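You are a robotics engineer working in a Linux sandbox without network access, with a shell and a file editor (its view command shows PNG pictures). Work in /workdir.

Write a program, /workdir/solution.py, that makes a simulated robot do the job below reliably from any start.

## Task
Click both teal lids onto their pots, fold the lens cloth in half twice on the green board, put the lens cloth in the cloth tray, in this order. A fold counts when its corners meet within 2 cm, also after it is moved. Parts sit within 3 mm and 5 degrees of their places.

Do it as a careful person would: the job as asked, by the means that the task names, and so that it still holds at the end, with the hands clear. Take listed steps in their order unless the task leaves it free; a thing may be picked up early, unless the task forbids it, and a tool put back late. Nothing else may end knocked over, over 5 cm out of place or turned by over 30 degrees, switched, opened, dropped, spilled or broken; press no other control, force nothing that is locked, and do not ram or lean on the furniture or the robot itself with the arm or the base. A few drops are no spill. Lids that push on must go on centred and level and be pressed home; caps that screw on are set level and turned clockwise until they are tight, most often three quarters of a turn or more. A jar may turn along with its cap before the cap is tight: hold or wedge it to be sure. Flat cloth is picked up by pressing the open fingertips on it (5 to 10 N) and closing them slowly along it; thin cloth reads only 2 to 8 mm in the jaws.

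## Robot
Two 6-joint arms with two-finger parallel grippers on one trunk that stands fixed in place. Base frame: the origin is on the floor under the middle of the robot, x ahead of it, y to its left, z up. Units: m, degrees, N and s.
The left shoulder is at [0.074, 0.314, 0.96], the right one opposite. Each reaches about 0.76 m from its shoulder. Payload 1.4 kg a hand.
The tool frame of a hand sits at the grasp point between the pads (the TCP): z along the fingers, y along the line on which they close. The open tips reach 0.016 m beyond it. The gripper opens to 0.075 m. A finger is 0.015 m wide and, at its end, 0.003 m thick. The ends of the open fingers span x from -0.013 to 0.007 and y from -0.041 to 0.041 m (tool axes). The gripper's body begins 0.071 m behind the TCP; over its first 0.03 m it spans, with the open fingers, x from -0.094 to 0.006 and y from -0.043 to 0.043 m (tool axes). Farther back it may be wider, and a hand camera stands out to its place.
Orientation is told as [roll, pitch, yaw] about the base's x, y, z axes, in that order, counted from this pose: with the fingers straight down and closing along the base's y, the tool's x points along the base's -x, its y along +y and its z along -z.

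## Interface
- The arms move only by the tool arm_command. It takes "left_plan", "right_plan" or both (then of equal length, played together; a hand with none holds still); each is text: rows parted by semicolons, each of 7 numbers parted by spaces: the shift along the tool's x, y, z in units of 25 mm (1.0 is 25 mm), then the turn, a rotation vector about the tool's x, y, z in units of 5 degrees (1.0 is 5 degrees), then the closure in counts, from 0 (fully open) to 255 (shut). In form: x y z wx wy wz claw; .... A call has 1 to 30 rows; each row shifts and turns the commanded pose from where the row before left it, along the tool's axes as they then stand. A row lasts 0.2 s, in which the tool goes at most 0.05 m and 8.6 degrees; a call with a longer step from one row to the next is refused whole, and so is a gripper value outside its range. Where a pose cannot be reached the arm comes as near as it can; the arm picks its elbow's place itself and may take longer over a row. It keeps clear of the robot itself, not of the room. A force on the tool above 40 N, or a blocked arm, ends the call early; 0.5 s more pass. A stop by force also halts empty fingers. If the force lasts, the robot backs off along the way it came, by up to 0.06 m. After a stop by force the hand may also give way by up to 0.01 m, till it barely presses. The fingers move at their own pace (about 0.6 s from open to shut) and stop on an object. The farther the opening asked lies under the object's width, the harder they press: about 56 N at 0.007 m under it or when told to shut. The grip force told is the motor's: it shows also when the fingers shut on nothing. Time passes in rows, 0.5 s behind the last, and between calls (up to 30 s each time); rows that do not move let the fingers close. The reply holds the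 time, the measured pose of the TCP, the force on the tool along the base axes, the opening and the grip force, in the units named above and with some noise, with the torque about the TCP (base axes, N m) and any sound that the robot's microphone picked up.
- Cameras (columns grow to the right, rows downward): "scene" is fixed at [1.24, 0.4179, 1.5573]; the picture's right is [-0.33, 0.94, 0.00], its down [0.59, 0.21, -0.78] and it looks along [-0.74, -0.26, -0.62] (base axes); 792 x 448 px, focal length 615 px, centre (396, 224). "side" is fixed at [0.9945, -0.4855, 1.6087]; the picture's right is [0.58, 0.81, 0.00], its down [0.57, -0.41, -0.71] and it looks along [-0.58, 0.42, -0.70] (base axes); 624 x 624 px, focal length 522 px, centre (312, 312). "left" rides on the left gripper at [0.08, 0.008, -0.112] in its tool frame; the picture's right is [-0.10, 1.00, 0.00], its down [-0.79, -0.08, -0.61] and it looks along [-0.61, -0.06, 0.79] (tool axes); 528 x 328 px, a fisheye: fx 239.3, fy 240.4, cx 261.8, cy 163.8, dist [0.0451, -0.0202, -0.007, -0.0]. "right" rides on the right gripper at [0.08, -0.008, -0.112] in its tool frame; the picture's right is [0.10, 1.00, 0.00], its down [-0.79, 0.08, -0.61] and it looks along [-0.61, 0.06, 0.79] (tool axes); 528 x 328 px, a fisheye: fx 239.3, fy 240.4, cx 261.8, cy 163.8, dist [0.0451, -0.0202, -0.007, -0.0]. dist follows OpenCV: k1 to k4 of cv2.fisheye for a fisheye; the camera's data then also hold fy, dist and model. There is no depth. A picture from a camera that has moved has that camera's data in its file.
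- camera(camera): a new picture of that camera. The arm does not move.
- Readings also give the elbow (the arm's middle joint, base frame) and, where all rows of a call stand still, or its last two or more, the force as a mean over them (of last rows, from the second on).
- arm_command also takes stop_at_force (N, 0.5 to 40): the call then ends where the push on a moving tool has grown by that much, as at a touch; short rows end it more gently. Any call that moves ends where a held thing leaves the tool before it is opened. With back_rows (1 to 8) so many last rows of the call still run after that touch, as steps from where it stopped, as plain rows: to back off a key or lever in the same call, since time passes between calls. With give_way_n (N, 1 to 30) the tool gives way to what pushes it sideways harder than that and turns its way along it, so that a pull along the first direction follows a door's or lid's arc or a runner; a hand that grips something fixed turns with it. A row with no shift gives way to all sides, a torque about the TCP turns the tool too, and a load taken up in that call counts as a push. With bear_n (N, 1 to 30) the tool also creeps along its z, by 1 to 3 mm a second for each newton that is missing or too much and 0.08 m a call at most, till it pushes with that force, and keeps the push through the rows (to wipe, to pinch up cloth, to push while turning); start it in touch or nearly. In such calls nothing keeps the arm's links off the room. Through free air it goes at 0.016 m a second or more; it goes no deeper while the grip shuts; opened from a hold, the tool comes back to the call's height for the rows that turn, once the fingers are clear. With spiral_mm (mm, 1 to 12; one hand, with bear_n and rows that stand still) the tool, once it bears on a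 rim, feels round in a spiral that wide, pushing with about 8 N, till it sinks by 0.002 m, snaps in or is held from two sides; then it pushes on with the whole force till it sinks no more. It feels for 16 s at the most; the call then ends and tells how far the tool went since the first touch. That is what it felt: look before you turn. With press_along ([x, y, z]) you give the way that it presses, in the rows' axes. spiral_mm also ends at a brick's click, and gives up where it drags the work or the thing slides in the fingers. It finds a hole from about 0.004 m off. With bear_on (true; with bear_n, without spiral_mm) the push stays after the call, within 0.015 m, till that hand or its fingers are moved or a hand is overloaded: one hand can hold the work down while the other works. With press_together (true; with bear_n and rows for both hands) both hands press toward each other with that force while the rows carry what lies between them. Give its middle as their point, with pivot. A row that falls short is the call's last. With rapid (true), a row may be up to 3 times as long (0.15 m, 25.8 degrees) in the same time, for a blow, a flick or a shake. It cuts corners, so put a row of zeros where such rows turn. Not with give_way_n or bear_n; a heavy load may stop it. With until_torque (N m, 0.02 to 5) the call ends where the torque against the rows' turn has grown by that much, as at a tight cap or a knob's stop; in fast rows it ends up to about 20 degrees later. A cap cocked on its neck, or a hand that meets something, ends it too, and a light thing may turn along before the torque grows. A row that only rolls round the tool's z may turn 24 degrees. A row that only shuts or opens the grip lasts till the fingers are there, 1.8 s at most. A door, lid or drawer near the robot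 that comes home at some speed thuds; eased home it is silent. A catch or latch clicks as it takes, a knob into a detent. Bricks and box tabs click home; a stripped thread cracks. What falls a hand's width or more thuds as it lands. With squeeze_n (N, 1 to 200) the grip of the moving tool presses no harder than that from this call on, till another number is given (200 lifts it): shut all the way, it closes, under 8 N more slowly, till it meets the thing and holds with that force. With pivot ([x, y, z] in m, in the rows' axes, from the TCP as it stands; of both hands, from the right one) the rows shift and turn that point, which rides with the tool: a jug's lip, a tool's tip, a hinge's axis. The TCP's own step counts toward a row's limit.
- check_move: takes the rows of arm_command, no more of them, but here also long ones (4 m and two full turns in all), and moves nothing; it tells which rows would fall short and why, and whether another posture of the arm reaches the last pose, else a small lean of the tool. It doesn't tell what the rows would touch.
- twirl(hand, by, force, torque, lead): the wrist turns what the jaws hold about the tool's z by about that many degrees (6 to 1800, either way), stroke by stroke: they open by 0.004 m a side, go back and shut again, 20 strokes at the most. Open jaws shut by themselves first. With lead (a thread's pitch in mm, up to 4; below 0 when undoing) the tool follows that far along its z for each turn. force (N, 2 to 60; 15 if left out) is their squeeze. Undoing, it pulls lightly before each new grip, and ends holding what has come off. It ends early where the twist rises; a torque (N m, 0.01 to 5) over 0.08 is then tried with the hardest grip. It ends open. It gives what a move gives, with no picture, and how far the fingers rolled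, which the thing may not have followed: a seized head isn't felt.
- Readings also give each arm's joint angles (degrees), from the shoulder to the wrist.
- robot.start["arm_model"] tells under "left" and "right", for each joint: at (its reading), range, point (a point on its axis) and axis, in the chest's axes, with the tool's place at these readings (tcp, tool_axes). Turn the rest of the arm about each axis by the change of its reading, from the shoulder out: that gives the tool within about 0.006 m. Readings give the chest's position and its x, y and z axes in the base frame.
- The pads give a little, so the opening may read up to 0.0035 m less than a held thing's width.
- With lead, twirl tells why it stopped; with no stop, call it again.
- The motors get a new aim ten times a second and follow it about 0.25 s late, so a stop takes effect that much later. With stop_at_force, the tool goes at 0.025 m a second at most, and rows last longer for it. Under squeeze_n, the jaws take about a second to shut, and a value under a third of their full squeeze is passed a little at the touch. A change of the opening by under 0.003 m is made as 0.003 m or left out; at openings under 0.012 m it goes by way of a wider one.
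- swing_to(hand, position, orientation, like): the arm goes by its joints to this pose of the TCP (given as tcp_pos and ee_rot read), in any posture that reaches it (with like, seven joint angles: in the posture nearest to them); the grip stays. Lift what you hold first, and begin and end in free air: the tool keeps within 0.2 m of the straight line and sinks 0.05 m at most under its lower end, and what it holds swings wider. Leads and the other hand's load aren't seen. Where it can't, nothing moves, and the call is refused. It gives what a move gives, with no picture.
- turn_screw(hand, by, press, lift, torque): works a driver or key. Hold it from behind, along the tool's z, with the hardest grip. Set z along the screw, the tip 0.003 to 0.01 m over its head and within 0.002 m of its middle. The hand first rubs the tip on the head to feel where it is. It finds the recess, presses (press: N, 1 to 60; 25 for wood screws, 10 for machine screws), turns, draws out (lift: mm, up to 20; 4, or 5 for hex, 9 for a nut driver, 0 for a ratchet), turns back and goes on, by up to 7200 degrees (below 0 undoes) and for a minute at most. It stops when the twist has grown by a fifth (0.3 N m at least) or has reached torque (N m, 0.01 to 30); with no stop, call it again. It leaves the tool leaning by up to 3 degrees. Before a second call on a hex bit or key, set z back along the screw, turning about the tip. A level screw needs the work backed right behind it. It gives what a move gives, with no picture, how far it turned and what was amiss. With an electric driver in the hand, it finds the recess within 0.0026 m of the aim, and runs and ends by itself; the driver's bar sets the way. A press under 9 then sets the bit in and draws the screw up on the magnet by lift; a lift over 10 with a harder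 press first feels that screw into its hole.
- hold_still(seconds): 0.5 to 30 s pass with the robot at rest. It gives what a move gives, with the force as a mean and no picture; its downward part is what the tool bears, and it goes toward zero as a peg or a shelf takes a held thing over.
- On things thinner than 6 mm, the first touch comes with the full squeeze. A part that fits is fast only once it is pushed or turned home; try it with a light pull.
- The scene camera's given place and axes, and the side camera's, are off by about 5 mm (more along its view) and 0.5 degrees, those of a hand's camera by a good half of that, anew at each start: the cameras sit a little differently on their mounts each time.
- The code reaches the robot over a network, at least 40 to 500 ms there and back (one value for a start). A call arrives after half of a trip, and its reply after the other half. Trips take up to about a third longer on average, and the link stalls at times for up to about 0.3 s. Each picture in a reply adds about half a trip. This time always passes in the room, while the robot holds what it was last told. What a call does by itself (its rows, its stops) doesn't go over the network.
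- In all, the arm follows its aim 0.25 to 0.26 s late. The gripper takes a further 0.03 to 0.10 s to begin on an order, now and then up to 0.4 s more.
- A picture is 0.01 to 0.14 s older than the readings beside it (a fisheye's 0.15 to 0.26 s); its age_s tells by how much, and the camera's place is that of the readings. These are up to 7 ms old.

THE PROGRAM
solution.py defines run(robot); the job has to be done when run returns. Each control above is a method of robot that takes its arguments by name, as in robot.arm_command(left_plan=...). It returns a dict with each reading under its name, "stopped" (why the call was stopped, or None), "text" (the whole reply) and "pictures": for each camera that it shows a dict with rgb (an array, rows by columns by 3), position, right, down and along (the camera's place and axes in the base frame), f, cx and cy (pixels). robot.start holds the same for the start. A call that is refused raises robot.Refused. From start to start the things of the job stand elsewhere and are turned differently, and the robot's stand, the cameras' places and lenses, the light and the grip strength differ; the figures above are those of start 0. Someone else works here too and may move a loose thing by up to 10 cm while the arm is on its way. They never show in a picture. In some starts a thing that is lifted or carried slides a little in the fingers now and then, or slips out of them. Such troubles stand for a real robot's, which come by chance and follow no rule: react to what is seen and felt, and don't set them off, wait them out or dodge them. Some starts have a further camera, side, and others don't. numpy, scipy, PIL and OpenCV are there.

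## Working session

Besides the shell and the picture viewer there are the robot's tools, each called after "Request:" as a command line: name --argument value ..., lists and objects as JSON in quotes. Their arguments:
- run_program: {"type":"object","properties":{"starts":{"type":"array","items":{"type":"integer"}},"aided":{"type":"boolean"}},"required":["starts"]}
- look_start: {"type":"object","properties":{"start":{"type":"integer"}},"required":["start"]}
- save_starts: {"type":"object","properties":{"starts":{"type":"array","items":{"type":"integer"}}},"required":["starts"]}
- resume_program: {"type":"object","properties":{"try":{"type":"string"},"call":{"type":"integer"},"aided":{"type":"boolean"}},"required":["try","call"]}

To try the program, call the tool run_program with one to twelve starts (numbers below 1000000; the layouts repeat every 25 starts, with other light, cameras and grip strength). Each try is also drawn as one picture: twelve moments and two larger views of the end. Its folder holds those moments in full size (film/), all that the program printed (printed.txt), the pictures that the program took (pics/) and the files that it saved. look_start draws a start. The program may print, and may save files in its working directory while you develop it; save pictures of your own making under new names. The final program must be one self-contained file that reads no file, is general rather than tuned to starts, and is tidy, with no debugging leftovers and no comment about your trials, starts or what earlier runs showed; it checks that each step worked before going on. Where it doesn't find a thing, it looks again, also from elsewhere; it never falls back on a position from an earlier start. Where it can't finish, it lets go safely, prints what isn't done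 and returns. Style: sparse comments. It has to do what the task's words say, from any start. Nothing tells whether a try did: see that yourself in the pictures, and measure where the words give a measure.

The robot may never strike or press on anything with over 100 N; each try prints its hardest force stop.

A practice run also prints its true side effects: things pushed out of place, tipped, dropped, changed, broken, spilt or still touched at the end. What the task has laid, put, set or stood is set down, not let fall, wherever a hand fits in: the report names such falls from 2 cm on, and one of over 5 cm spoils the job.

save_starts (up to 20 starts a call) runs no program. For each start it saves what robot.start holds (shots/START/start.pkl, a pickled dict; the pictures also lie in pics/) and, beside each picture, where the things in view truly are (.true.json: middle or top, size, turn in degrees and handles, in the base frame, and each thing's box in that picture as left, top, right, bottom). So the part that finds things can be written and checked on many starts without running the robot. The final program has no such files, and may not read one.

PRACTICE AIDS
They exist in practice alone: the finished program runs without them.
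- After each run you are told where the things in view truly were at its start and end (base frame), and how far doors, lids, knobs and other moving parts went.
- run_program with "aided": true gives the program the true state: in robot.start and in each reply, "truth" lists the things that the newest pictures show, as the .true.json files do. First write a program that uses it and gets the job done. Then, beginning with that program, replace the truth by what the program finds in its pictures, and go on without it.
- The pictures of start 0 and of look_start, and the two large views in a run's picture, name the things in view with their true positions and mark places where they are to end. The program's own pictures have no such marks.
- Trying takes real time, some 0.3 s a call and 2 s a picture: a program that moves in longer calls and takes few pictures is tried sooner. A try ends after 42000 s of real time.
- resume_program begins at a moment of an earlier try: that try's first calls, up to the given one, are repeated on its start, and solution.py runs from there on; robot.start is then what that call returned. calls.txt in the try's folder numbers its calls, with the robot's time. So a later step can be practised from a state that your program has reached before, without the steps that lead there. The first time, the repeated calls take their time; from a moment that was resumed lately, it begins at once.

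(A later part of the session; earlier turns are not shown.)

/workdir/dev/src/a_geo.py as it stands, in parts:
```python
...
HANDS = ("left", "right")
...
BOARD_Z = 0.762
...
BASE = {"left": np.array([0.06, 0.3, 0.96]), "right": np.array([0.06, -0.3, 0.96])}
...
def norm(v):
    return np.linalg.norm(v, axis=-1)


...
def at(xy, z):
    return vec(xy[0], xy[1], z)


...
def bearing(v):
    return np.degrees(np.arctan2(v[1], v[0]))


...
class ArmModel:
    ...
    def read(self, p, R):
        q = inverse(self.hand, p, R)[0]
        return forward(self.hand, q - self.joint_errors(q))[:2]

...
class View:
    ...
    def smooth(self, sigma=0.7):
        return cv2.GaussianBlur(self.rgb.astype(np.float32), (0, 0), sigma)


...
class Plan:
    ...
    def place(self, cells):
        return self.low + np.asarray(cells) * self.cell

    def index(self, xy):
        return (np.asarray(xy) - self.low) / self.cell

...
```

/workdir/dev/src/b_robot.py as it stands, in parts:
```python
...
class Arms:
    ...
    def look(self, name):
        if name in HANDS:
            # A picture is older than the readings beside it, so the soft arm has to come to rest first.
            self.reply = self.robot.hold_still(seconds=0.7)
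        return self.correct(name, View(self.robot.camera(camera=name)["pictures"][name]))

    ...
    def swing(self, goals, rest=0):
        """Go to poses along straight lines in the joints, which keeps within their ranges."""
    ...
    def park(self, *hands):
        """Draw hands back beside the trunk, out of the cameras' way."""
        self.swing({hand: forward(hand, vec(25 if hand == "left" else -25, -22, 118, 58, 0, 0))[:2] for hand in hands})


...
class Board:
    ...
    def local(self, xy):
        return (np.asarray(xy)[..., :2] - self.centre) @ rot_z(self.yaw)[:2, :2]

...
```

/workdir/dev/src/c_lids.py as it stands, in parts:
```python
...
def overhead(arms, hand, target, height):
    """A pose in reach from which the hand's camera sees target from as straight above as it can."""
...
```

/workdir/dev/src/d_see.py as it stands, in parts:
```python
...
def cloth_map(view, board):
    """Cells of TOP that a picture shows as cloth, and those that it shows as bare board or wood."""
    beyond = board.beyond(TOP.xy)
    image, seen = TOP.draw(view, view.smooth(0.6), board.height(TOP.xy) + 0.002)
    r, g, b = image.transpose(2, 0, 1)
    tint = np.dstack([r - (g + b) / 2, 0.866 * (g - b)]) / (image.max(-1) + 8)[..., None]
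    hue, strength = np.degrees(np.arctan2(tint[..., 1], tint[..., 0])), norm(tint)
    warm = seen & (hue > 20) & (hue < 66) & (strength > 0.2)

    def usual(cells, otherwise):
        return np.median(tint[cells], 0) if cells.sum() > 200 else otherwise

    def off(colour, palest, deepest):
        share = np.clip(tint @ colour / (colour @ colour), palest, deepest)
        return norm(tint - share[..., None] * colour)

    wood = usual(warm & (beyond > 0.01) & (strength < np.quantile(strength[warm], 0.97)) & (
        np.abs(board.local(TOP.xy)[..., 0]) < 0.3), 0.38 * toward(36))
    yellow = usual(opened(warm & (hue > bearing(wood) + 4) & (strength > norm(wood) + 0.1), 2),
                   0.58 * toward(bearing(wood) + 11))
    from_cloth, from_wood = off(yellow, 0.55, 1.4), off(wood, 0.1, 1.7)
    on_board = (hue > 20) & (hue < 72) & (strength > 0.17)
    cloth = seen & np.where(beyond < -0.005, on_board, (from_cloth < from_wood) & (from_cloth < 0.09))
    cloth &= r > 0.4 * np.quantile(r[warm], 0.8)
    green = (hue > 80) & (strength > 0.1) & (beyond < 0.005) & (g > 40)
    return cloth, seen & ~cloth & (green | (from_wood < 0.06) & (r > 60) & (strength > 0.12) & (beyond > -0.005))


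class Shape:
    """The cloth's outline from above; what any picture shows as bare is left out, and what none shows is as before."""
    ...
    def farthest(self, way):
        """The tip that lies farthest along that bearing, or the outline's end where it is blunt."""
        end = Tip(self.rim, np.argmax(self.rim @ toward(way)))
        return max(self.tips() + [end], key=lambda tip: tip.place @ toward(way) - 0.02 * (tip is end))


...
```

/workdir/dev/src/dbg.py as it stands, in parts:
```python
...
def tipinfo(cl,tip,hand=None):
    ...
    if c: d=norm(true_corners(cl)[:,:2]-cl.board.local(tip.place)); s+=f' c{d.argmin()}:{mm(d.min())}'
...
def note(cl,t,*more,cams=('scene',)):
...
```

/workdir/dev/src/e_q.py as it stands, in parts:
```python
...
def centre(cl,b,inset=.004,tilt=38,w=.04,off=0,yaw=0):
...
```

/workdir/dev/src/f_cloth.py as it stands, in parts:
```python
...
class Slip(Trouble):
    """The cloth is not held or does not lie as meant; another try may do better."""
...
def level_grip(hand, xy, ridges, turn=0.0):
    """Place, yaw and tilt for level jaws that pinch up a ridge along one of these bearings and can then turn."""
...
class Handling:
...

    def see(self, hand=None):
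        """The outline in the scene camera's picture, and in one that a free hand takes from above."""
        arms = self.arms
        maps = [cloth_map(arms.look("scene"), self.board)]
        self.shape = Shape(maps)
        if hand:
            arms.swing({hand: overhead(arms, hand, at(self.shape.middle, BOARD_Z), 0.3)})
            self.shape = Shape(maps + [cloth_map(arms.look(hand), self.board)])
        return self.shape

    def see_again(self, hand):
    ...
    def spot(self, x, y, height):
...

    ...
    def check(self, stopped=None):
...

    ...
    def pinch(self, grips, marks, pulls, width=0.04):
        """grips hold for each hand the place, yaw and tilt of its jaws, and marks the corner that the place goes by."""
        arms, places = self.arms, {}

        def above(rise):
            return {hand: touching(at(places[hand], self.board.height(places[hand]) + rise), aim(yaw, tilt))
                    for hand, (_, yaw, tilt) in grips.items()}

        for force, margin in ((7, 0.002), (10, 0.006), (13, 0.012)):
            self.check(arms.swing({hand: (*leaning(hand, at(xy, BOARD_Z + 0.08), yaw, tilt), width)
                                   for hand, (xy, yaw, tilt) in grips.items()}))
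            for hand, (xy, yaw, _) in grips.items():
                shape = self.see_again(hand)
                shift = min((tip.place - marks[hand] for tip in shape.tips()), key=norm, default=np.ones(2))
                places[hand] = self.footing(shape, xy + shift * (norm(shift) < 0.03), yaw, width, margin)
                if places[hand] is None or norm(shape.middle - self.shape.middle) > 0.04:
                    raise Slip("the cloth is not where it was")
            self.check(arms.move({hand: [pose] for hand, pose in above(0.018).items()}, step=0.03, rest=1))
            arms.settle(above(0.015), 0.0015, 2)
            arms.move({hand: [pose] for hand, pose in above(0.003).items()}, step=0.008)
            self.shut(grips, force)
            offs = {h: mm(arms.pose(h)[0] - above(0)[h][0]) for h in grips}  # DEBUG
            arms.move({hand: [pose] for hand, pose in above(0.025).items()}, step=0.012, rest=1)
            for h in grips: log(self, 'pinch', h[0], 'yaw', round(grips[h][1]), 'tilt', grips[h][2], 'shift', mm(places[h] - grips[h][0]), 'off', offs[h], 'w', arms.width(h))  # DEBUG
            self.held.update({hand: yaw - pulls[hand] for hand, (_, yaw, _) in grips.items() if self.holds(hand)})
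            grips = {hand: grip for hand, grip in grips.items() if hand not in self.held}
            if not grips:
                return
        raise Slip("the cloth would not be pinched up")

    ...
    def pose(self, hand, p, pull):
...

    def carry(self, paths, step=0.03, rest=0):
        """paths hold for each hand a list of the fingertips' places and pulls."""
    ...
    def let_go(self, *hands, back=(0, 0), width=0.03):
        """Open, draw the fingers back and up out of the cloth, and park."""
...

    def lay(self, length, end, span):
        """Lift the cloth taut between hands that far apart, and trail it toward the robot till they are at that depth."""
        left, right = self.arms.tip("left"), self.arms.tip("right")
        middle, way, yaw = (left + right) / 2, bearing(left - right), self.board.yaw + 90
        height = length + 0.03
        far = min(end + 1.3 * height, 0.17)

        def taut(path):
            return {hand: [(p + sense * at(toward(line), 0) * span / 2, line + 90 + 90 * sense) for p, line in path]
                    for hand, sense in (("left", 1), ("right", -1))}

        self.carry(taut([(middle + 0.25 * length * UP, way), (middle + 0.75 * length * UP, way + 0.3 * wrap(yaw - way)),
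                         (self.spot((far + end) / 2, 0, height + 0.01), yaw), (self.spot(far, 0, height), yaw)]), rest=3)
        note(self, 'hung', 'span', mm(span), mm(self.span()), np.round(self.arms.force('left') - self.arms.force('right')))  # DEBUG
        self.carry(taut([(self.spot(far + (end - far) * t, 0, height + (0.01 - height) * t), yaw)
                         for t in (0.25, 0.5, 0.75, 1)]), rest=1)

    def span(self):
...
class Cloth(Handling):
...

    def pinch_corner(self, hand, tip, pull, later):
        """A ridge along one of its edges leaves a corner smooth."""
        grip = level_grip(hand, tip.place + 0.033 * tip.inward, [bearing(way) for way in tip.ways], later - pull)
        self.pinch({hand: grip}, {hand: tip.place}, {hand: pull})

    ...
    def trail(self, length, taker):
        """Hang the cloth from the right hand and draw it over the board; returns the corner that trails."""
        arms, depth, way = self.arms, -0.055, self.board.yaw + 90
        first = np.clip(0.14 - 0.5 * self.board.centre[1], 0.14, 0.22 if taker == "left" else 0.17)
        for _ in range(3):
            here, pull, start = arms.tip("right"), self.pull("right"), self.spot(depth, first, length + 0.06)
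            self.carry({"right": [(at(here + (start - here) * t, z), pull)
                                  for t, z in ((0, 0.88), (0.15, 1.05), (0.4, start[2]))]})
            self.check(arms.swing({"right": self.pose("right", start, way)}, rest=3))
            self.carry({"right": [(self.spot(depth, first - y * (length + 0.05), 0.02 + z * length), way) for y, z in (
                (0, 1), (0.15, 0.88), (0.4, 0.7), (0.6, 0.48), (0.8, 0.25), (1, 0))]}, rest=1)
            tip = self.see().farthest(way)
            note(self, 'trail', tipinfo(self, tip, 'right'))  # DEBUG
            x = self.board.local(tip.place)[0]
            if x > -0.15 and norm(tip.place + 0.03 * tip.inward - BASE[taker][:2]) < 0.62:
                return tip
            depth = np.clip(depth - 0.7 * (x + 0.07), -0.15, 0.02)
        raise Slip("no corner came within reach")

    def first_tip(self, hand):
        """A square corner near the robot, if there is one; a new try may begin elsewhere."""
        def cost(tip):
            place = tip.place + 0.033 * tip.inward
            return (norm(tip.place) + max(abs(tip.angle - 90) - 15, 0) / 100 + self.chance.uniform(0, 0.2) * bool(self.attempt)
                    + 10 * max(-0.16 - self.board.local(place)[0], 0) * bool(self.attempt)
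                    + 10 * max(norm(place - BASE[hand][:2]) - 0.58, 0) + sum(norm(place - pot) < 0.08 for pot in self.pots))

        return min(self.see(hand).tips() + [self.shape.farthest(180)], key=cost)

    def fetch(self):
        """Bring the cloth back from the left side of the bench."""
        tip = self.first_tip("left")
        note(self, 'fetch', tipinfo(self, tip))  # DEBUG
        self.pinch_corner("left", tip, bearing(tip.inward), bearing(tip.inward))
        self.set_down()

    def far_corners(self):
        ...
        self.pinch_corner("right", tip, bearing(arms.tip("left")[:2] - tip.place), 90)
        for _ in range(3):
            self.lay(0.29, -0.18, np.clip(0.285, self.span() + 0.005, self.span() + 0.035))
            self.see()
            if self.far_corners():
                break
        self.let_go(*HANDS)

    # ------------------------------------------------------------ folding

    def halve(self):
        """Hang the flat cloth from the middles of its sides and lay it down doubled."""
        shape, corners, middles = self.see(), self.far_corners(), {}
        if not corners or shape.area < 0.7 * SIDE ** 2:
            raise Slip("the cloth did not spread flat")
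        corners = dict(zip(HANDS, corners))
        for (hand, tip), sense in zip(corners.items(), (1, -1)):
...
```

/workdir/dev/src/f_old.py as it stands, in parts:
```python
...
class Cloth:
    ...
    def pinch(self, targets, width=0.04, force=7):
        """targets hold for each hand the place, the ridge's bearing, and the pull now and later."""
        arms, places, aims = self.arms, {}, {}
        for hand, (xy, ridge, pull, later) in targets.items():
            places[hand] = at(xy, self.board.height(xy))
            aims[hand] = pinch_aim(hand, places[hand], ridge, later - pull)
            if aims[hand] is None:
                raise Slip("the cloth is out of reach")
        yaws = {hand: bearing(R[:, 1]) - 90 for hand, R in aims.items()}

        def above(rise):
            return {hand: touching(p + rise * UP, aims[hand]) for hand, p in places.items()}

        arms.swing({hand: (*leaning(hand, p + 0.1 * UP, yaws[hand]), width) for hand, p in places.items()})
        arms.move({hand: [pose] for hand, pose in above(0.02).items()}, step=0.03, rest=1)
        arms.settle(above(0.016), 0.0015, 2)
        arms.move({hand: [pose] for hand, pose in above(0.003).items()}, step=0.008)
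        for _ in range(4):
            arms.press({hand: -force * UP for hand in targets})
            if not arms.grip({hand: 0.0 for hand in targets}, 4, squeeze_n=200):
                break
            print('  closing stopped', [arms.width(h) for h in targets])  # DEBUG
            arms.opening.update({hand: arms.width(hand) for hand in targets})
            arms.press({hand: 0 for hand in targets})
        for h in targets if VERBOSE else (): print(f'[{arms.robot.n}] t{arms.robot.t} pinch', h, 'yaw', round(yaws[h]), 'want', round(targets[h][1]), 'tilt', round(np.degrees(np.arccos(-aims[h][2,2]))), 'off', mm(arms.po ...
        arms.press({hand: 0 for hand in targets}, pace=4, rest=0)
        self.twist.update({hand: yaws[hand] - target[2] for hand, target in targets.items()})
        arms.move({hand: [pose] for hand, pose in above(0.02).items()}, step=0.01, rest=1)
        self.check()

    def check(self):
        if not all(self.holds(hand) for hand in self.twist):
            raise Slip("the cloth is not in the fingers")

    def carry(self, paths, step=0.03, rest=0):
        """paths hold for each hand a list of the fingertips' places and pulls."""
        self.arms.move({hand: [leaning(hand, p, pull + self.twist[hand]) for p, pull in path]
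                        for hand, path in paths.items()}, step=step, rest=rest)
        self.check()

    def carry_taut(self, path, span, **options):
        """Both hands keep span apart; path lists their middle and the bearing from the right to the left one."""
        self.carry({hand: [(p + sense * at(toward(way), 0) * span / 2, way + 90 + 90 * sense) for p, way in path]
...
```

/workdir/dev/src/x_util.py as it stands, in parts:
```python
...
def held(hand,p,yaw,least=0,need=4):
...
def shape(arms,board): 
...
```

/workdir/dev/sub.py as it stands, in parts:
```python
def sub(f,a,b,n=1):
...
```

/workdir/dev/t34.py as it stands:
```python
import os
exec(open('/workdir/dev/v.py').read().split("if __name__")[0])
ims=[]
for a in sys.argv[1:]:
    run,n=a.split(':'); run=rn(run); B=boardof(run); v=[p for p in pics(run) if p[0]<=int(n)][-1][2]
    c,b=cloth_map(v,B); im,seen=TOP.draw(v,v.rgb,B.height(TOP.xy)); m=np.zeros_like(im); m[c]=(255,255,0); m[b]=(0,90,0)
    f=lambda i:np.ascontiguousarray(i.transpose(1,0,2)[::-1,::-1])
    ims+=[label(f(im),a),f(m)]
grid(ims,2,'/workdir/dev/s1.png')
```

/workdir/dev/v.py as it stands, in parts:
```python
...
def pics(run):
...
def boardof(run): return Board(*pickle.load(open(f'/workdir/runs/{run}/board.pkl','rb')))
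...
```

```bash
cd /workdir/dev; cp src/f_cloth.py src/f_old4.py; cp src/d_see.py src/d_old4.py; cat sub.py; python3 - <<'E'
from sub import sub
sub('d_see.py','''    wood = usual(warm''','''    def blueness(t):
        return (1 - t[..., 0] - t[..., 1] / 1.732) / (1.01 - t[..., 0] + t[..., 1] / 1.732)

    wood = usual(warm''')
sub('d_see.py','''    warm = seen & (hue > 20) & (hue < 66) & (strength > 0.2)
''','''    glare = r > 244
    warm = seen & (hue > 20) & (hue < 66) & (strength > 0.2)
''')
sub('d_see.py','''    cloth = seen & np.where(beyond < -0.005, on_board, (from_cloth < from_wood) & (from_cloth < 0.09))
''','''    on_wood = (from_cloth < 0.09) & np.where(glare, blueness(tint) < blueness(0.6 * yellow + 0.4 * wood), from_cloth < from_wood)
    cloth = seen & np.where(beyond < -0.005, on_board, on_wood)
''')
sub('f_cloth.py','''    def see(self, hand=None):
        """The outline in the scene camera's picture, and in one that a free hand takes from above."""
        arms = self.arms
        maps = [cloth_map(arms.look("scene"), self.board)]
        self.shape = Shape(maps)
        if hand:
            arms.swing({hand: overhead(arms, hand, at(self.shape.middle, BOARD_Z), 0.3)})
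            self.shape = Shape(maps + [cloth_map(arms.look(hand), self.board)])
        return self.shape
''','''    def see(self, hand=None, near=None):
        """The outline in the scene camera's picture, and in one that a free hand takes from above."""
        arms = self.arms
        maps = [cloth_map(arms.look("scene"), self.board)]
        if hand:
            arms.swing({hand: overhead(arms, hand, at(Shape(maps).middle if near is None else near, BOARD_Z), 0.3)})
            maps.append(cloth_map(arms.look(hand), self.board))
        self.shape = Shape(maps)
        return self.shape
''')
sub('f_cloth.py','''                if places[hand] is None or norm(shape.middle - self.shape.middle) > 0.04:''','''                if places[hand] is None:''')
s=open('src/f_cloth.py').read()
a=s.index('    def pinch_corner'); b=s.index('    def first_tip')
s=s[:a]+'''    def pinch_corner(self, hand, tip, sides, pull, later):
        """A ridge along one of its edges leaves a corner smooth."""
        grip = level_grip(hand, tip.place + 0.033 * tip.inward, [bearing(tip.inward) + 45 * s for s in sides], later - pull)
        self.pinch({hand: grip}, {hand: tip.place}, {hand: pull})

    def trail(self):
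        """Hang the cloth from the right hand and draw it over the board; returns the corner that trails."""
        arms, depth, way, length = self.arms, -0.06, self.board.yaw + 90, 0.43
        first = np.clip(0.14 - 0.5 * self.board.centre[1], 0.14, 0.22)
        for _ in range(3):
            here, pull, start = arms.tip("right"), self.pull("right"), self.spot(depth, first, length + 0.06)
            self.carry({"right": [(at(here + (start - here) * t, z), pull)
                                  for t, z in ((0, 0.88), (0.15, 1.05), (0.4, start[2]))]})
            self.check(arms.swing({"right": self.pose("right", start, way)}, rest=3))
            self.carry({"right": [(self.spot(depth, first - y * (length + 0.05), 0.02 + z * length), way) for y, z in (
                (0, 1), (0.15, 0.88), (0.4, 0.7), (0.6, 0.48), (0.8, 0.25), (1, 0))]}, rest=1)
            tip = self.see("left", self.board.place((depth, first - 0.17))).farthest(way)
            note(self, 'trail', tipinfo(self, tip, 'right'))  # DEBUG
            x = self.board.local(tip.place)[0]
            if x > -0.15 and norm(tip.place + 0.03 * tip.inward - BASE["left"][:2]) < 0.62:
                return tip
            arms.park("left")
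            depth = np.clip(depth - 0.7 * (x + 0.07), -0.15, 0.02)
        raise Slip("no corner came within reach")

'''+s[b:]
a=s.index('        for _ in range(3):\n            self.pinch_corner("right", tip, bearing(tip.inward), 90)'); b=s.index('    # ------------------------------------------------------------ folding')
s=s[:a]+'''        for _ in range(4):
            self.pinch_corner("right", tip, [-1], bearing(tip.inward), 90)
            tip = self.trail()
            if 62 < tip.angle < 112 and min(tip.runs) > 0.03 and norm(tip.place - arms.tip("right")[:2]) > 0.33:
                break
            arms.park("left")
            self.let_go("right")
        else:
            raise Slip("the cloth hangs bunched")
        self.pinch_corner("left", tip, [1], bearing(tip.inward), -90)
        aside = np.clip(-0.09 - self.board.centre[1], -0.07, -0.01)
        self.lay(0.21, -0.16, np.clip(0.37, self.span() + 0.01, self.span() + 0.06), aside)
        self.let_go("right")
        tip = self.see("right", self.board.place((-0.02, aside - 0.03))).farthest(self.board.yaw)
        note(self, 'triangle', tipinfo(self, tip, 'left'))  # DEBUG
        self.pinch_corner("right", tip, [-1, 1], bearing(tip.inward) - 45, 90)
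        self.held["left"] -= 45
        for _ in range(2):
            self.lay(0.29, -0.18, np.clip(0.285, self.span() + 0.005, self.span() + 0.035))
            self.see()
            if self.far_corners():
                break
        self.let_go(*HANDS)

'''+s[b:]
open('src/f_cloth.py','w').write(s)
sub('f_cloth.py','self.pinch_corner("left", tip, bearing(tip.inward), bearing(tip.inward))','self.pinch_corner("left", tip, [-1, 1], bearing(tip.inward), bearing(tip.inward))')
sub('f_cloth.py','def lay(self, length, end, span):','def lay(self, length, end, span, aside=0.0):')
sub('f_cloth.py','''(self.spot((far + end) / 2, 0, height + 0.01), yaw), (self.spot(far, 0, height), yaw)]), rest=3)''','''(self.spot((far + end) / 2, aside, height + 0.01), yaw), (self.spot(far, aside, height), yaw)]), rest=3)''')
sub('f_cloth.py','''self.spot(far + (end - far) * t, 0, height''','''self.spot(far + (end - far) * t, aside, height''')
E
python3 t34.py 85_2:52 85_24:84 >/dev/null; python3 - <<'E'
import os
exec(open('/workdir/dev/v.py').read().split("if __name__")[0])
B=boardof('085_start2'); v=[p for p in pics('085_start2') if p[0]==52][0][2]; S=Shape([cloth_map(v,B)]); print(S.area,B.local(S.middle), cloth_map(v,B)[0].sum()*4e-6)
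E
./x 'LIMIT=arms.robot.t+200; cl.run()'
```

```text
def sub(f,a,b,n=1):
    f='/workdir/dev/src/'+f; s=open(f).read(); assert a in s,(f,a); open(f,'w').write(s.replace(a,b) if n==0 else s.replace(a,b,n))
0.026164 [-0.10249508 -0.38741277] 0.026716
built
```

Request:
run_program --starts '[0,2,3,4,7,10,12,15,17,20,23,24]' --aided true

```text
start 0: the program ran to its end; ended at 258 s after 126 calls; force stops 0; side effects: none; picture: runs/086_start0/film.png
truly, at the start (base frame, m): lens pad holder middle [0.554, 0.279, 0.774], turned -89.0 degrees; teal lid middle [0.434, 0.369, 0.756], turned -79.0 degrees; teal lid middle [0.454, 0.281, 0.756], turned -73.0 degrees; lens cloth middle [0.469, -0.308, 0.77], its own corners [[0.567, -0.278, 0.751], [0.519, -0.367, 0.751], [0.489, -0.356, 0.781], [0.36, -0.224, 0.751]], 30% lying open; green board top [0.494, -0.007, 0.762], turned -92.0 degrees; cloth tray top [0.45, 0.581, 0.754], turned -89.0 degrees; green board middle [0.494, -0.007, 0.756], turned -92.0 degrees; cloth tray middle [0.45, 0.581, 0.76], turned -89.0 degrees
truly, at the end (base frame, m): lens pad holder middle [0.554, 0.279, 0.774], turned -89.0 degrees; teal lid middle [0.434, 0.369, 0.756], turned -79.0 degrees; teal lid middle [0.454, 0.281, 0.756], turned -73.0 degrees; lens cloth middle [0.429, -0.007, 0.764], its own corners [[0.317, -0.152, 0.761], [0.345, 0.145, 0.765], [0.601, 0.135, 0.763], [0.545, -0.171, 0.767]], 83% lying open; green board top [0.494, -0.007, 0.762], turned -92.0 degrees; cloth tray top [0.45, 0.581, 0.754], turned -89.0 degrees; antistatic bag middle [0.38, -0.56, 0.761], turned -100.0 degrees; cloth tray middle [0.45, 0.581, 0.76], turned -89.0 degrees; grey instrument box middle [0.215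, -0.725, 0.845], turned -86.0 degrees; antistatic bag middle [0.55, -0.535, 0.77], turned -78.0 degrees; stubby power driver middle [0.493, -0.675, 0.772], turned -28.0 degrees; relay middle [0.649, -0.296, 0.765], turned -82.0 degrees; capacitor middle [0.664, -0.379, 0.77], turned -82.0 degrees; terminal block middle [0.657, -0.338, 0.76], turned -82.0 degrees

start 2: the program ran to its end; ended at 242 s after 133 calls; force stops 0; side effects: none; picture: runs/086_start2/film.png
truly, at the start (base frame, m): lens pad holder middle [0.572, 0.31, 0.774], turned 7.0 degrees; teal lid middle [0.448, 0.355, 0.756], turned -97.0 degrees; teal lid middle [0.429, 0.282, 0.756], turned -96.0 degrees; lens cloth middle [0.476, -0.309, 0.769], its own corners [[0.568, -0.243, 0.757], [0.55, -0.348, 0.751], [0.53, -0.355, 0.769], [0.346, -0.274, 0.753]], 29% lying open; green board top [0.541, 0.052, 0.762], turned -89.0 degrees; cloth tray top [0.47, 0.565, 0.754], turned -73.0 degrees; cloth tray middle [0.47, 0.565, 0.76], turned -73.0 degrees; green board middle [0.541, 0.052, 0.756], turned -89.0 degrees
truly, at the end (base frame, m): lens pad holder middle [0.572, 0.31, 0.774], turned 7.0 degrees; teal lid middle [0.448, 0.355, 0.756], turned -97.0 degrees; teal lid middle [0.42, 0.28, 0.756], turned -100.0 degrees; lens cloth middle [0.376, 0.311, 0.764], its own corners [[0.321, 0.359, 0.751], [0.303, 0.323, 0.706], [0.333, 0.311, 0.75], [0.449, 0.189, 0.763]], 28% lying open; green board top [0.541, 0.052, 0.762], turned -89.0 degrees; cloth tray top [0.47, 0.565, 0.754], turned -73.0 degrees; antistatic bag middle [0.38, -0.56, 0.761], turned -100.0 degrees; cloth tray middle [0.47, 0.565, 0.76], turned -73.0 degrees; grey instrument box middle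 [0.215, -0.725, 0.845], turned -86.0 degrees; antistatic bag middle [0.55, -0.535, 0.77], turned -78.0 degrees; stubby power driver middle [0.493, -0.675, 0.772], turned -28.0 degrees; capacitor middle [0.664, -0.379, 0.77], turned -82.0 degrees; relay middle [0.649, -0.296, 0.765], turned -82.0 degrees

start 3: the program ran to its end; ended at 260 s after 146 calls; force stops 0; side effects: none; picture: runs/086_start3/film.png
truly, at the start (base frame, m): lens pad holder middle [0.497, 0.203, 0.774], turned -100.0 degrees; teal lid middle [0.386, 0.254, 0.756], turned -82.0 degrees; teal lid middle [0.368, 0.176, 0.756], turned -77.0 degrees; lens cloth middle [0.407, -0.404, 0.773], its own corners [[0.504, -0.349, 0.755], [0.487, -0.452, 0.751], [0.443, -0.432, 0.76], [0.308, -0.344, 0.751]], 25% lying open; green board top [0.461, -0.084, 0.762], turned -91.0 degrees; cloth tray top [0.391, 0.478, 0.754], turned -93.0 degrees; cloth tray middle [0.391, 0.478, 0.76], turned -93.0 degrees; green board middle [0.461, -0.084, 0.756], turned -91.0 degrees; memory chip middle [0.604, 0.594, 0.757], turned -90.0 degrees; microchip middle [0.604, 0.646, 0.757], turned -90.0 degrees
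truly, at the end (base frame, m): lens pad holder middle [0.497, 0.203, 0.774], turned -100.0 degrees; teal lid middle [0.386, 0.254, 0.756], turned -82.0 degrees; teal lid middle [0.368, 0.176, 0.756], turned -77.0 degrees; lens cloth middle [0.429, -0.087, 0.767], its own corners [[0.504, 0.04, 0.763], [0.504, 0.049, 0.763], [0.489, -0.228, 0.763], [0.485, -0.22, 0.764]], 42% lying open; green board top [0.461, -0.084, 0.762], turned -91.0 degrees; cloth tray top [0.391, 0.478, 0.754], turned -93.0 degrees; cloth tray middle [0.391, 0.478, 0.76], turned -93.0 degrees; antistatic bag middle [0.33, -0.66, 0.761], turned -100.0 degrees; antistatic bag middle [0.5, -0.635, 0.77], turned -78.0 degrees; relay middle [0.599, -0.396, 0.765], turned -82.0 degrees; capacitor middle [0.614, -0.479, 0.77], turned -82.0 degrees; open parts tray middle [0.625, -0.435, 0.767], turned -82.0 degrees; relay middle [0.635, -0.391, 0.765], turned -82.0 degrees; terminal block middle [0.639, -0.433, 0.76], turned -82.0 degrees; green board middle [0.461, -0.084, 0.756], turned -91.0 degrees; capacitor middle [0.647, -0.474, 0.77], turned -82.0 degrees

start 4: the program ran to its end; ended at 266 s after 126 calls; force stops 0; side effects: none; picture: runs/086_start4/film.png
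truly, at the start (base frame, m): lens pad holder middle [0.509, 0.213, 0.774], turned 112.0 degrees; teal lid middle [0.382, 0.276, 0.756], turned -100.0 degrees; teal lid middle [0.393, 0.153, 0.756], turned -74.0 degrees; lens cloth middle [0.418, -0.41, 0.772], its own corners [[0.516, -0.393, 0.751], [0.463, -0.47, 0.752], [0.437, -0.455, 0.792], [0.312, -0.302, 0.751]], 30% lying open; green board top [0.468, -0.102, 0.762], turned -84.0 degrees; cloth tray top [0.385, 0.45, 0.754], turned -92.0 degrees; cloth tray middle [0.385, 0.45, 0.76], turned -92.0 degrees; green board middle [0.468, -0.102, 0.756], turned -84.0 degrees; memory chip middle [0.604, 0.594, 0.757], turned -90.0 degrees; microchip middle [0.604, 0.646, 0.757], turned -90.0 degrees
truly, at the end (base frame, m): lens pad holder middle [0.509, 0.213, 0.774], turned 112.0 degrees; teal lid middle [0.382, 0.276, 0.756], turned -100.0 degrees; teal lid middle [0.393, 0.153, 0.756], turned -74.0 degrees; lens cloth middle [0.328, -0.439, 0.767], its own corners [[0.369, -0.431, 0.753], [0.43, -0.305, 0.762], [0.291, -0.462, 0.751], [0.249, -0.456, 0.735]], 34% lying open; green board top [0.468, -0.102, 0.762], turned -84.0 degrees; cloth tray top [0.385, 0.45, 0.754], turned -92.0 degrees; cloth tray middle [0.385, 0.45, 0.76], turned -92.0 degrees; antistatic bag middle [0.33, -0.66, 0.761], turned -100.0 degrees; relay middle [0.599, -0.396, 0.765], turned -82.0 degrees; antistatic bag middle [0.5, -0.635, 0.77], turned -78.0 degrees; terminal block middle [0.607, -0.438, 0.76], turned -82.0 degrees; capacitor middle [0.614, -0.479, 0.77], turned -82.0 degrees; open parts tray middle [0.625, -0.435, 0.767], turned -82.0 degrees; relay middle [0.635, -0.391, 0.765], turned -82.0 degrees; green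 board middle [0.468, -0.102, 0.756], turned -84.0 degrees; terminal block middle [0.639, -0.433, 0.76], turned -82.0 degrees

start 7: the program ran to its end; ended at 237 s after 138 calls; force stops 0; side effects: none; picture: runs/086_start7/film.png
truly, at the start (base frame, m): lens pad holder middle [0.591, 0.16, 0.774], turned -89.0 degrees; teal lid middle [0.484, 0.226, 0.756], turned -87.0 degrees; teal lid middle [0.505, 0.114, 0.756], turned -105.0 degrees; lens cloth middle [0.495, -0.408, 0.77], its own corners [[0.592, -0.36, 0.753], [0.571, -0.466, 0.751], [0.52, -0.526, 0.751], [0.403, -0.349, 0.751]], 31% lying open; green board top [0.566, -0.145, 0.762], turned -93.0 degrees; cloth tray top [0.532, 0.411, 0.754], turned -98.0 degrees; green board middle [0.566, -0.145, 0.756], turned -93.0 degrees; cloth tray middle [0.532, 0.411, 0.76], turned -98.0 degrees
truly, at the end (base frame, m): lens pad holder middle [0.591, 0.16, 0.774], turned -89.0 degrees; teal lid middle [0.484, 0.226, 0.756], turned -87.0 degrees; teal lid middle [0.505, 0.114, 0.756], turned -105.0 degrees; lens cloth middle [0.493, -0.155, 0.763], its own corners [[0.67, -0.025, 0.763], [0.422, 0.004, 0.768], [0.39, -0.276, 0.766], [0.607, -0.332, 0.764]], 84% lying open; green board top [0.566, -0.145, 0.762], turned -93.0 degrees; cloth tray top [0.532, 0.411, 0.754], turned -98.0 degrees; cloth tray middle [0.532, 0.411, 0.76], turned -98.0 degrees; antistatic bag middle [0.43, -0.71, 0.761], turned -100.0 degrees

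start 10: the program ran to its end; ended at 272 s after 140 calls; force stops 0; side effects: none; picture: runs/086_start10/film.png
truly, at the start (base frame, m): lens pad holder middle [0.533, 0.321, 0.774], turned -93.0 degrees; teal lid middle [0.433, 0.363, 0.756], turned -96.0 degrees; teal lid middle [0.431, 0.28, 0.756], turned -88.0 degrees; lens cloth middle [0.483, -0.276, 0.771], its own corners [[0.595, -0.248, 0.755], [0.543, -0.323, 0.751], [0.503, -0.309, 0.784], [0.399, -0.207, 0.751]], 24% lying open; green board top [0.5, 0.039, 0.762], turned -93.0 degrees; cloth tray top [0.473, 0.544, 0.754], turned -93.0 degrees; green board middle [0.5, 0.039, 0.756], turned -93.0 degrees; cloth tray middle [0.473, 0.544, 0.76], turned -93.0 degrees
truly, at the end (base frame, m): lens pad holder middle [0.533, 0.321, 0.774], turned -93.0 degrees; teal lid middle [0.433, 0.363, 0.756], turned -96.0 degrees; teal lid middle [0.431, 0.28, 0.756], turned -88.0 degrees; lens cloth middle [0.383, -0.003, 0.766], its own corners [[0.362, -0.177, 0.756], [0.548, -0.02, 0.763], [0.338, 0.15, 0.763], [0.45, -0.015, 0.763]], 51% lying open; green board top [0.5, 0.039, 0.762], turned -93.0 degrees; cloth tray top [0.473, 0.544, 0.754], turned -93.0 degrees; antistatic bag middle [0.38, -0.56, 0.761], turned -100.0 degrees; cloth tray middle [0.473, 0.544, 0.76], turned -93.0 degrees; grey instrument box middle [0.215, -0.725, 0.845], turned -86.0 degrees; antistatic bag middle [0.55, -0.535, 0.77], turned -78.0 degrees; stubby power driver middle [0.493, -0.675, 0.772], turned -28.0 degrees; capacitor middle [0.664, -0.379, 0.77], turned -82.0 degrees; relay middle [0.649, -0.296, 0.765], turned -82.0 degrees; terminal block middle [0.657, -0.338, 0.76], turned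 -82.0 degrees

start 12: the program ran to its end; ended at 317 s after 149 calls; force stops 0; side effects: none; picture: runs/086_start12/film.png
truly, at the start (base frame, m): lens pad holder middle [0.552, 0.231, 0.774], turned -78.0 degrees; teal lid middle [0.455, 0.271, 0.756], turned -86.0 degrees; teal lid middle [0.425, 0.176, 0.756], turned -93.0 degrees; lens cloth middle [0.48, -0.369, 0.771], its own corners [[0.58, -0.324, 0.772], [0.554, -0.421, 0.751], [0.51, -0.39, 0.765], [0.357, -0.313, 0.753]], 27% lying open; green board top [0.511, -0.067, 0.762], turned -97.0 degrees; cloth tray top [0.45, 0.444, 0.754], turned -92.0 degrees; cloth tray middle [0.45, 0.444, 0.76], turned -92.0 degrees; green board middle [0.511, -0.067, 0.756], turned -97.0 degrees
truly, at the end (base frame, m): lens pad holder middle [0.552, 0.231, 0.774], turned -78.0 degrees; teal lid middle [0.455, 0.271, 0.756], turned -86.0 degrees; teal lid middle [0.425, 0.176, 0.756], turned -92.0 degrees; lens cloth middle [0.419, -0.054, 0.765], its own corners [[0.557, -0.229, 0.764], [0.334, -0.133, 0.764], [0.327, 0.119, 0.753], [0.541, 0.078, 0.769]], 69% lying open; green board top [0.511, -0.067, 0.762], turned -97.0 degrees; cloth tray top [0.45, 0.444, 0.754], turned -92.0 degrees; cloth tray middle [0.45, 0.444, 0.76], turned -92.0 degrees; antistatic bag middle [0.38, -0.66, 0.761], turned -100.0 degrees; antistatic bag middle [0.55, -0.635, 0.77], turned -78.0 degrees; relay middle [0.649, -0.396, 0.765], turned -82.0 degrees

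start 15: the program ran to its end; ended at 212 s after 102 calls; force stops 0; side effects: none; picture: runs/086_start15/film.png
truly, at the start (base frame, m): lens pad holder middle [0.625, 0.175, 0.774], turned -124.0 degrees; teal lid middle [0.493, 0.21, 0.756], turned -78.0 degrees; teal lid middle [0.496, 0.124, 0.756], turned -116.0 degrees; lens cloth middle [0.484, -0.417, 0.768], its own corners [[0.585, -0.372, 0.754], [0.545, -0.48, 0.751], [0.49, -0.46, 0.78], [0.359, -0.347, 0.751]], 31% lying open; green board top [0.561, -0.125, 0.762], turned -90.0 degrees; cloth tray top [0.52, 0.414, 0.754], turned -92.0 degrees; cloth tray middle [0.52, 0.414, 0.76], turned -92.0 degrees; green board middle [0.561, -0.125, 0.756], turned -90.0 degrees
truly, at the end (base frame, m): lens pad holder middle [0.625, 0.175, 0.774], turned -124.0 degrees; teal lid middle [0.493, 0.21, 0.756], turned -78.0 degrees; teal lid middle [0.496, 0.124, 0.756], turned -116.0 degrees; lens cloth middle [0.456, -0.114, 0.767], its own corners [[0.609, -0.126, 0.763], [0.389, -0.319, 0.759], [0.582, -0.116, 0.763], [0.426, 0.058, 0.761]], 49% lying open; green board top [0.561, -0.125, 0.762], turned -90.0 degrees; cloth tray top [0.52, 0.414, 0.754], turned -92.0 degrees; cloth tray middle [0.52, 0.414, 0.76], turned -92.0 degrees; antistatic bag middle [0.43, -0.71, 0.761], turned -100.0 degrees

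start 17: the program ran to its end; ended at 318 s after 134 calls; force stops 0; side effects: none; picture: runs/086_start17/film.png
truly, at the start (base frame, m): lens pad holder middle [0.617, 0.142, 0.774], turned 6.0 degrees; teal lid middle [0.499, 0.18, 0.756], turned -89.0 degrees; teal lid middle [0.469, 0.089, 0.756], turned -84.0 degrees; lens cloth middle [0.556, -0.477, 0.769], its own corners [[0.655, -0.427, 0.755], [0.643, -0.528, 0.751], [0.567, -0.592, 0.78], [0.479, -0.406, 0.751]], 30% lying open; green board top [0.567, -0.198, 0.762], turned -96.0 degrees; cloth tray top [0.539, 0.358, 0.754], turned -86.0 degrees; cloth tray middle [0.539, 0.358, 0.76], turned -86.0 degrees; green board middle [0.567, -0.198, 0.756], turned -96.0 degrees
truly, at the end (base frame, m): lens pad holder middle [0.617, 0.142, 0.774], turned 6.0 degrees; teal lid middle [0.499, 0.18, 0.756], turned -89.0 degrees; teal lid middle [0.469, 0.089, 0.756], turned -84.0 degrees; lens cloth middle [0.443, -0.27, 0.77], its own corners [[0.396, -0.257, 0.766], [0.379, -0.441, 0.753], [0.4, -0.205, 0.771], [0.567, -0.136, 0.77]], 42% lying open; green board top [0.567, -0.198, 0.762], turned -96.0 degrees; cloth tray top [0.539, 0.358, 0.754], turned -86.0 degrees; cloth tray middle [0.539, 0.358, 0.76], turned -86.0 degrees; green board middle [0.567, -0.198, 0.756], turned -96.0 degrees

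start 20: the program ran to its end; ended at 462 s after 244 calls; force stops 0; side effects: none; picture: runs/086_start20/film.png
truly, at the start (base frame, m): lens pad holder middle [0.555, 0.238, 0.774], turned -90.0 degrees; teal lid middle [0.425, 0.248, 0.756], turned -89.0 degrees; teal lid middle [0.451, 0.178, 0.756], turned -94.0 degrees; lens cloth middle [0.459, -0.35, 0.768], its own corners [[0.558, -0.321, 0.76], [0.531, -0.405, 0.751], [0.473, -0.389, 0.785], [0.388, -0.283, 0.751]], 27% lying open; green board top [0.52, -0.065, 0.762], turned -95.0 degrees; cloth tray top [0.465, 0.473, 0.754], turned -84.0 degrees; cloth tray middle [0.465, 0.473, 0.76], turned -84.0 degrees; green board middle [0.52, -0.065, 0.756], turned -95.0 degrees
truly, at the end (base frame, m): lens pad holder middle [0.555, 0.238, 0.774], turned -90.0 degrees; teal lid middle [0.425, 0.248, 0.756], turned -89.0 degrees; teal lid middle [0.451, 0.178, 0.756], turned -94.0 degrees; lens cloth middle [0.394, -0.086, 0.767], its own corners [[0.534, -0.118, 0.765], [0.372, -0.238, 0.755], [0.511, -0.135, 0.764], [0.387, 0.128, 0.77]], 43% lying open; green board top [0.52, -0.065, 0.762], turned -95.0 degrees; cloth tray top [0.465, 0.473, 0.754], turned -84.0 degrees; cloth tray middle [0.465, 0.473, 0.76], turned -84.0 degrees; antistatic bag middle [0.38, -0.66, 0.761], turned -100.0 degrees; antistatic bag middle [0.55, -0.635, 0.77], turned -78.0 degrees; relay middle [0.649, -0.396, 0.765], turned -82.0 degrees; capacitor middle [0.664, -0.479, 0.77], turned -82.0 degrees

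start 23: the program ran to its end; ended at 329 s after 165 calls; force stops 0; side effects: none; picture: runs/086_start23/film.png
truly, at the start (base frame, m): lens pad holder middle [0.493, 0.167, 0.774], turned -91.0 degrees; teal lid middle [0.407, 0.211, 0.756], turned -84.0 degrees; teal lid middle [0.38, 0.118, 0.756], turned -95.0 degrees; lens cloth middle [0.415, -0.444, 0.767], its own corners [[0.524, -0.422, 0.752], [0.455, -0.5, 0.752], [0.433, -0.473, 0.78], [0.354, -0.338, 0.751]], 28% lying open; green board top [0.446, -0.136, 0.762], turned -90.0 degrees; cloth tray top [0.4, 0.384, 0.754], turned -89.0 degrees; cloth tray middle [0.4, 0.384, 0.76], turned -89.0 degrees; green board middle [0.446, -0.136, 0.756], turned -90.0 degrees; memory chip middle [0.604, 0.544, 0.757], turned -90.0 degrees; microchip middle [0.604, 0.596, 0.757], turned -90.0 degrees; chip tray middle [0.62, 0.57, 0.753], turned -90.0 degrees; memory chip middle [0.636, 0.57, 0.757], turned -90.0 degrees
truly, at the end (base frame, m): lens pad holder middle [0.493, 0.167, 0.774], turned -91.0 degrees; teal lid middle [0.407, 0.211, 0.756], turned -84.0 degrees; teal lid middle [0.38, 0.118, 0.756], turned -95.0 degrees; lens cloth middle [0.36, -0.159, 0.759], its own corners [[0.507, -0.309, 0.77], [0.507, -0.034, 0.767], [0.234, -0.004, 0.723], [0.222, -0.249, 0.763]], 80% lying open; green board top [0.446, -0.136, 0.762], turned -90.0 degrees; cloth tray top [0.4, 0.384, 0.754], turned -89.0 degrees; cloth tray middle [0.4, 0.384, 0.76], turned -89.0 degrees; relay middle [0.599, -0.446, 0.765], turned -82.0 degrees; green board middle [0.446, -0.136, 0.756], turned -90.0 degrees; antistatic bag middle [0.33, -0.71, 0.761], turned -100.0 degrees; terminal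 block middle [0.607, -0.488, 0.76], turned -82.0 degrees; relay middle [0.635, -0.441, 0.765], turned -82.0 degrees; capacitor middle [0.614, -0.529, 0.77], turned -82.0 degrees; open parts tray middle [0.625, -0.485, 0.767], turned -82.0 degrees; antistatic bag middle [0.5, -0.685, 0.77], turned -78.0 degrees; terminal block middle [0.639, -0.483, 0.76], turned -82.0 degrees

start 24: the program ran to its end; ended at 526 s after 295 calls; force stops 0; side effects: none; picture: runs/086_start24/film.png
truly, at the start (base frame, m): lens pad holder middle [0.57, 0.094, 0.774], turned 37.0 degrees; teal lid middle [0.449, 0.153, 0.756], turned -80.0 degrees; teal lid middle [0.442, 0.064, 0.756], turned -69.0 degrees; lens cloth middle [0.465, -0.514, 0.769], its own corners [[0.581, -0.49, 0.755], [0.527, -0.573, 0.752], [0.473, -0.557, 0.779], [0.388, -0.417, 0.751]], 30% lying open; green board top [0.526, -0.183, 0.762], turned -90.0 degrees; cloth tray top [0.461, 0.348, 0.754], turned -83.0 degrees; cloth tray middle [0.461, 0.348, 0.76], turned -83.0 degrees; green board middle [0.526, -0.183, 0.756], turned -90.0 degrees; memory chip middle [0.654, 0.494, 0.757], turned -90.0 degrees; microchip middle [0.654, 0.546, 0.757], turned -90.0 degrees
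truly, at the end (base frame, m): lens pad holder middle [0.57, 0.094, 0.774], turned 37.0 degrees; teal lid middle [0.449, 0.153, 0.756], turned -80.0 degrees; teal lid middle [0.442, 0.064, 0.756], turned -69.0 degrees; lens cloth middle [0.449, 0.338, 0.763], its own corners [[0.495, 0.253, 0.762], [0.506, 0.27, 0.757], [0.519, 0.264, 0.755], [0.5, 0.26, 0.757]], 22% lying open; green board top [0.526, -0.183, 0.762], turned -90.0 degrees; cloth tray top [0.461, 0.348, 0.754], turned -83.0 degrees; cloth tray middle [0.461, 0.348, 0.76], turned -83.0 degrees; green board middle [0.526, -0.183, 0.756], turned -90.0 degrees
```

```bash
cd /workdir/dev; python3 st.py - 86; python3 st.py 'triangle|flat a' 86 | sed 's/ open.*//' | cut -c1-200
```

```text
   0 pTpTpTmp^pFFF X[122]did not spread flat| t t253
   2 pTpTTT X[69]is out of reach| fetch p X[99]is out of reach| fetch p X[129]is out of reach| t t232
   3 pTp^mmpFFpp H8[102] X[142]only one layer was cau| t t252
   4 pTp^mp X[68]stopped in row 17 (lef| pTTT X[122]is not where it was| t t260
   7 pTmp^mpFFF X[90]did not spread flat| mmm X[134]would not be pinched u| t t231
  10 pTpTpTpTp^mmm X[134]would not be pinched u| t t259
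  12 pTpTTT X[67]no corner came within | pTp^mpFF X[145]did not spread flat| t t312
  15 pTpTTTp^m X[96]stopped in row 1 (left| t t199
  17 pTTTp^pFFF X[84]did not spread flat| pTTT X[128]no corner came within | t t307
  20 pTpTp^mpFFF X[98]did not spread flat| pTpTpTpTp^mmm X[238]would not be pinched u| t t449
  23 pTpTp^pFFF X[91]did not spread flat| pTp^pFFF X[161]did not spread flat| t t324
  24 pTTp^mmm X[81]would not be pinched u| pTTp^mmpFFpp H6[199] Q23[260] TT27[291]| t t522
86_0 [98] t204 triangle tip[55, -90] a85 runs[212, 294] c0:1 dist286 [[54, -90], [-156, 122], [-7, -90], [-184, -268]]
86_0 [113] t235 flat area 0.89 across 322 tip[106, 148] a87 runs[308, 322] c2:4 tip[57, -170] a107 runs[72, 260] c3:11 [[-154, -128], [-152, 158], [103, 147], [66, -163]]
86_0 [117] t245 flat area 0.9 across 319 tip[105, 149] a90 runs[306, 322] c2:3 tip[53, -166] a105 runs[324, 232] c3:7 [[-162, -130], [-152, 156], [103, 147], [59, -162]]
86_0 [121] t253 flat area 0.87 across 319 tip[103, 148] a90 runs[308, 322] c2:3 tip[52, -166] a106 runs[324, 228] c3:8 [[-171, -152], [-155, 145], [101, 146], [58, -162]]
86_3 [44] t91 triangle tip[60, 11] a90 runs[300, 312] c2:1 dist254 [[-67, 10], [-134, 206], [61, 11], [-151, -195]]
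86_3 [77] t148 flat area 0.74 across 312 tip[43, 174] a87 runs[182, 318] c0:3 tip[69, -137] a83 runs[320, 224] c3:5 [[42, 172], [-135, 144], [-151, -126], [65, -135]]
86_3 [81] t157 flat area 0.78 across 311 tip[44, 173] a84 runs[178, 316] c0:3 tip[69, -137] a83 runs[318, 232] c3:4 [[41, 172], [-141, 143], [-155, -151], [65, -135]]
86_4 [44] t95 triangle tip[44, 4] a120 runs[232, 40] c0:7 dist252 [[50, 2], [-166, 190], [43, -20], [-148, -204]]
86_7 [57] t105 triangle tip[73, -4] a84 runs[238, 308] c2:3 dist282 [[4, -8], [-163, 200], [70, -6], [-153, -211]]
86_7 [81] t141 flat area 0.84 across 325 tip[102, 121] a90 runs[274, 332] c0:2 tip[43, -198] a100 runs[336, 92] c3:13 [[100, 119], [-140, 145], [-157, -129], [49, -188]]
86_7 [85] t151 flat area 0.85 across 326 tip[99, 126] a93 runs[274, 330] c0:1 tip[46, -196] a99 runs[334, 86] c3:12 [[98, 125], [-141, 146], [-157, -131], [50, -185]]
86_7 [89] t159 flat area 0.89 across 327 tip[99, 126] a91 runs[280, 334] c0:1 tip[47, -197] a94 runs[334, 88] c3:13 [[98, 125], [-151, 143], [-169, -147], [50, -185]]
86_10 [106] t229 triangle tip[61, -70] a93 runs[256, 286] c1:5 dist280 [[-121, -237], [57, -72], [-158, 85], [-41, -72]]
86_12 [118] t266 triangle tip[29, -22] a86 runs[262, 250] c1:2 dist257 [[-160, -230], [28, -24], [-169, 181], [-17, -37]]
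86_12 [140] t304 flat area 0.68 across 314 tip[15, 145] a101 runs[188, 284] c3:3 tip[74, -163] a83 runs[302, 242] c0:2 [[72, -162], [-161, -124], [-162, 142], [13, 147]]
86_12 [144] t312 flat area 0.69 across 307 tip[15, 146] a99 runs[202, 258] c3:2 tip[64, -157] a80 runs[52, 146] c0:1 [[64, -156], [-168, -86], [-204, 164], [13, 147]]
86_15 [82] t184 triangle tip[47, -3] a86 runs[214, 302] c0:3 dist260 [[48, -6], [-172, -195], [21, 5], [-127, 178]]
86_17 [61] t145 triangle tip[58, 0] a87 runs[250, 264] c2:2 dist270 [[15, -11], [-160, 200], [60, -1], [-155, -202]]
86_17 [75] t172 flat area 0.84 across 319 tip[102, 141] a95 runs[298, 320] c0:3 tip[81, -177] a76 runs[322, 54] c3:6 [[100, 139], [-142, 148], [-157, -130], [79, -171]]
86_17 [79] t183 flat area 0.85 across 318 tip[104, 136] a99 runs[300, 320] c0:2 tip[80, -182] a77 runs[324, 54] c3:7 [[101, 134], [-140, 143], [-159, -134], [78, -175]]
86_17 [83] t191 flat area 0.9 across 320 tip[102, 137] a96 runs[302, 322] c0:2 tip[80, -182] a75 runs[324, 54] c3:8 [[100, 135], [-133, 140], [-168, -142], [77, -175]]
86_20 [66] t129 triangle tip[18, -48] a132 runs[30, 216] c0:11 dist268 [[27, -42], [-142, -211], [24, -14], [-168, 179]]
86_20 [89] t163 flat area 0.77 across 304 tip[59, 144] a73 runs[210, 22] c2:19 tip[88, -159] a90 runs[250, 276] c1:4 [[-140, -132], [83, -158], [70, 129], [-149, 146]]
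86_20 [93] t173 flat area 0.77 across 318 tip[54, 161] a87 runs[110, 194] c2:18 tip[84, -156] a94 runs[288, 272] c1:3 [[-143, -136], [81, -155], [61, 144], [-153, 145]]
86_20 [97] t180 flat area 0.84 across 319 tip[56, 161] a90 runs[136, 256] c2:18 tip[84, -157] a88 runs[310, 292] c1:4 [[-177, -139], [80, -155], [61, 144], [-137, 158]]
86_20 [210] t419 triangle tip[17, -53] a91 runs[294, 236] c0:2 dist270 [[19, -53], [-132, -189], [-3, -72], [-153, 181]]
86_23 [67] t142 triangle tip[48, 3] a90 runs[236, 92] c2:2 dist261 [[24, -45], [-159, -225], [49, 1], [-141, 189]]
86_23 [82] t172 flat area 0.73 across 300 tip[25, 136] a26 runs[24, 28] c0:6 tip[90, -156] a79 runs[174, 266] c1:7 [[31, 140], [89, -149], [-154, -127], [-142, 117]]
86_23 [86] t183 flat area 0.75 across 275 tip[57, 131] a100 runs[204, 212] c0:30 tip[96, -141] a87 runs[186, 272] c1:5 [[62, 101], [96, -136], [-150, -131], [-142, 116]]
86_23 [90] t191 flat area 0.76 across 275 tip[56, 132] a103 runs[234, 208] c0:31 tip[96, -141] a88 runs[176, 268] c1:4 [[62, 101], [96, -136], [-151, -145], [-143, 116]]
86_23 [138] t280 triangle tip[30, -1] a109 runs[36, 294] c1:11 dist244 [[-113, -209], [26, -11], [-173, 175], [34, 12]]
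86_23 [152] t305 flat area 0.74 across 284 tip[75, 111] a94 runs[152, 206] c1:2 tip[39, -170] a82 runs[272, 48] c0:5 [[40, -166], [73, 111], [-164, 133], [-142, -126]]
86_23 [156] t315 flat area 0.78 across 284 tip[57, 89] a72 runs[70, 50] c1:10 tip[41, -194] a121 runs[48, 62] c0:28 [[61, -174], [62, 98], [-166, 132], [-143, -130]]
86_23 [160] t324 flat area 0.8 across 296 tip[66, 103] a77 runs[86, 64] c1:4 tip[44, -193] a116 runs[30, 180] c0:24 [[59, -174], [62, 101], [-210, 135], [-225, -110]]
86_24 [52] t114 triangle tip[56, -25] a86 runs[262, 250] c2:1 dist267 [[27, -9], [-148, 197], [56, -26], [-113, -194]]
86_24 [141] t278 triangle tip[62, -12] a87 runs[260, 304] c0:3 dist277 [[60, -14], [-178, -214], [-21, -4], [-148, 199]]
86_24 [175] t333 flat area 0.62 across 319 tip[96, 147] a87 runs[260, 326] c2:4 tip[72, -171] a89 runs[326, 276] c1:3 [[-157, -143], [73, -168], [94, 144], [-138, 130]]
86_24 [179] t340 flat area 0.84 across 319 tip[92, 147] a86 runs[296, 324] c2:4 tip[72, -171] a89 runs[324, 278] c1:3 [[-171, -157], [73, -168], [90, 144], [-161, 137]]
```

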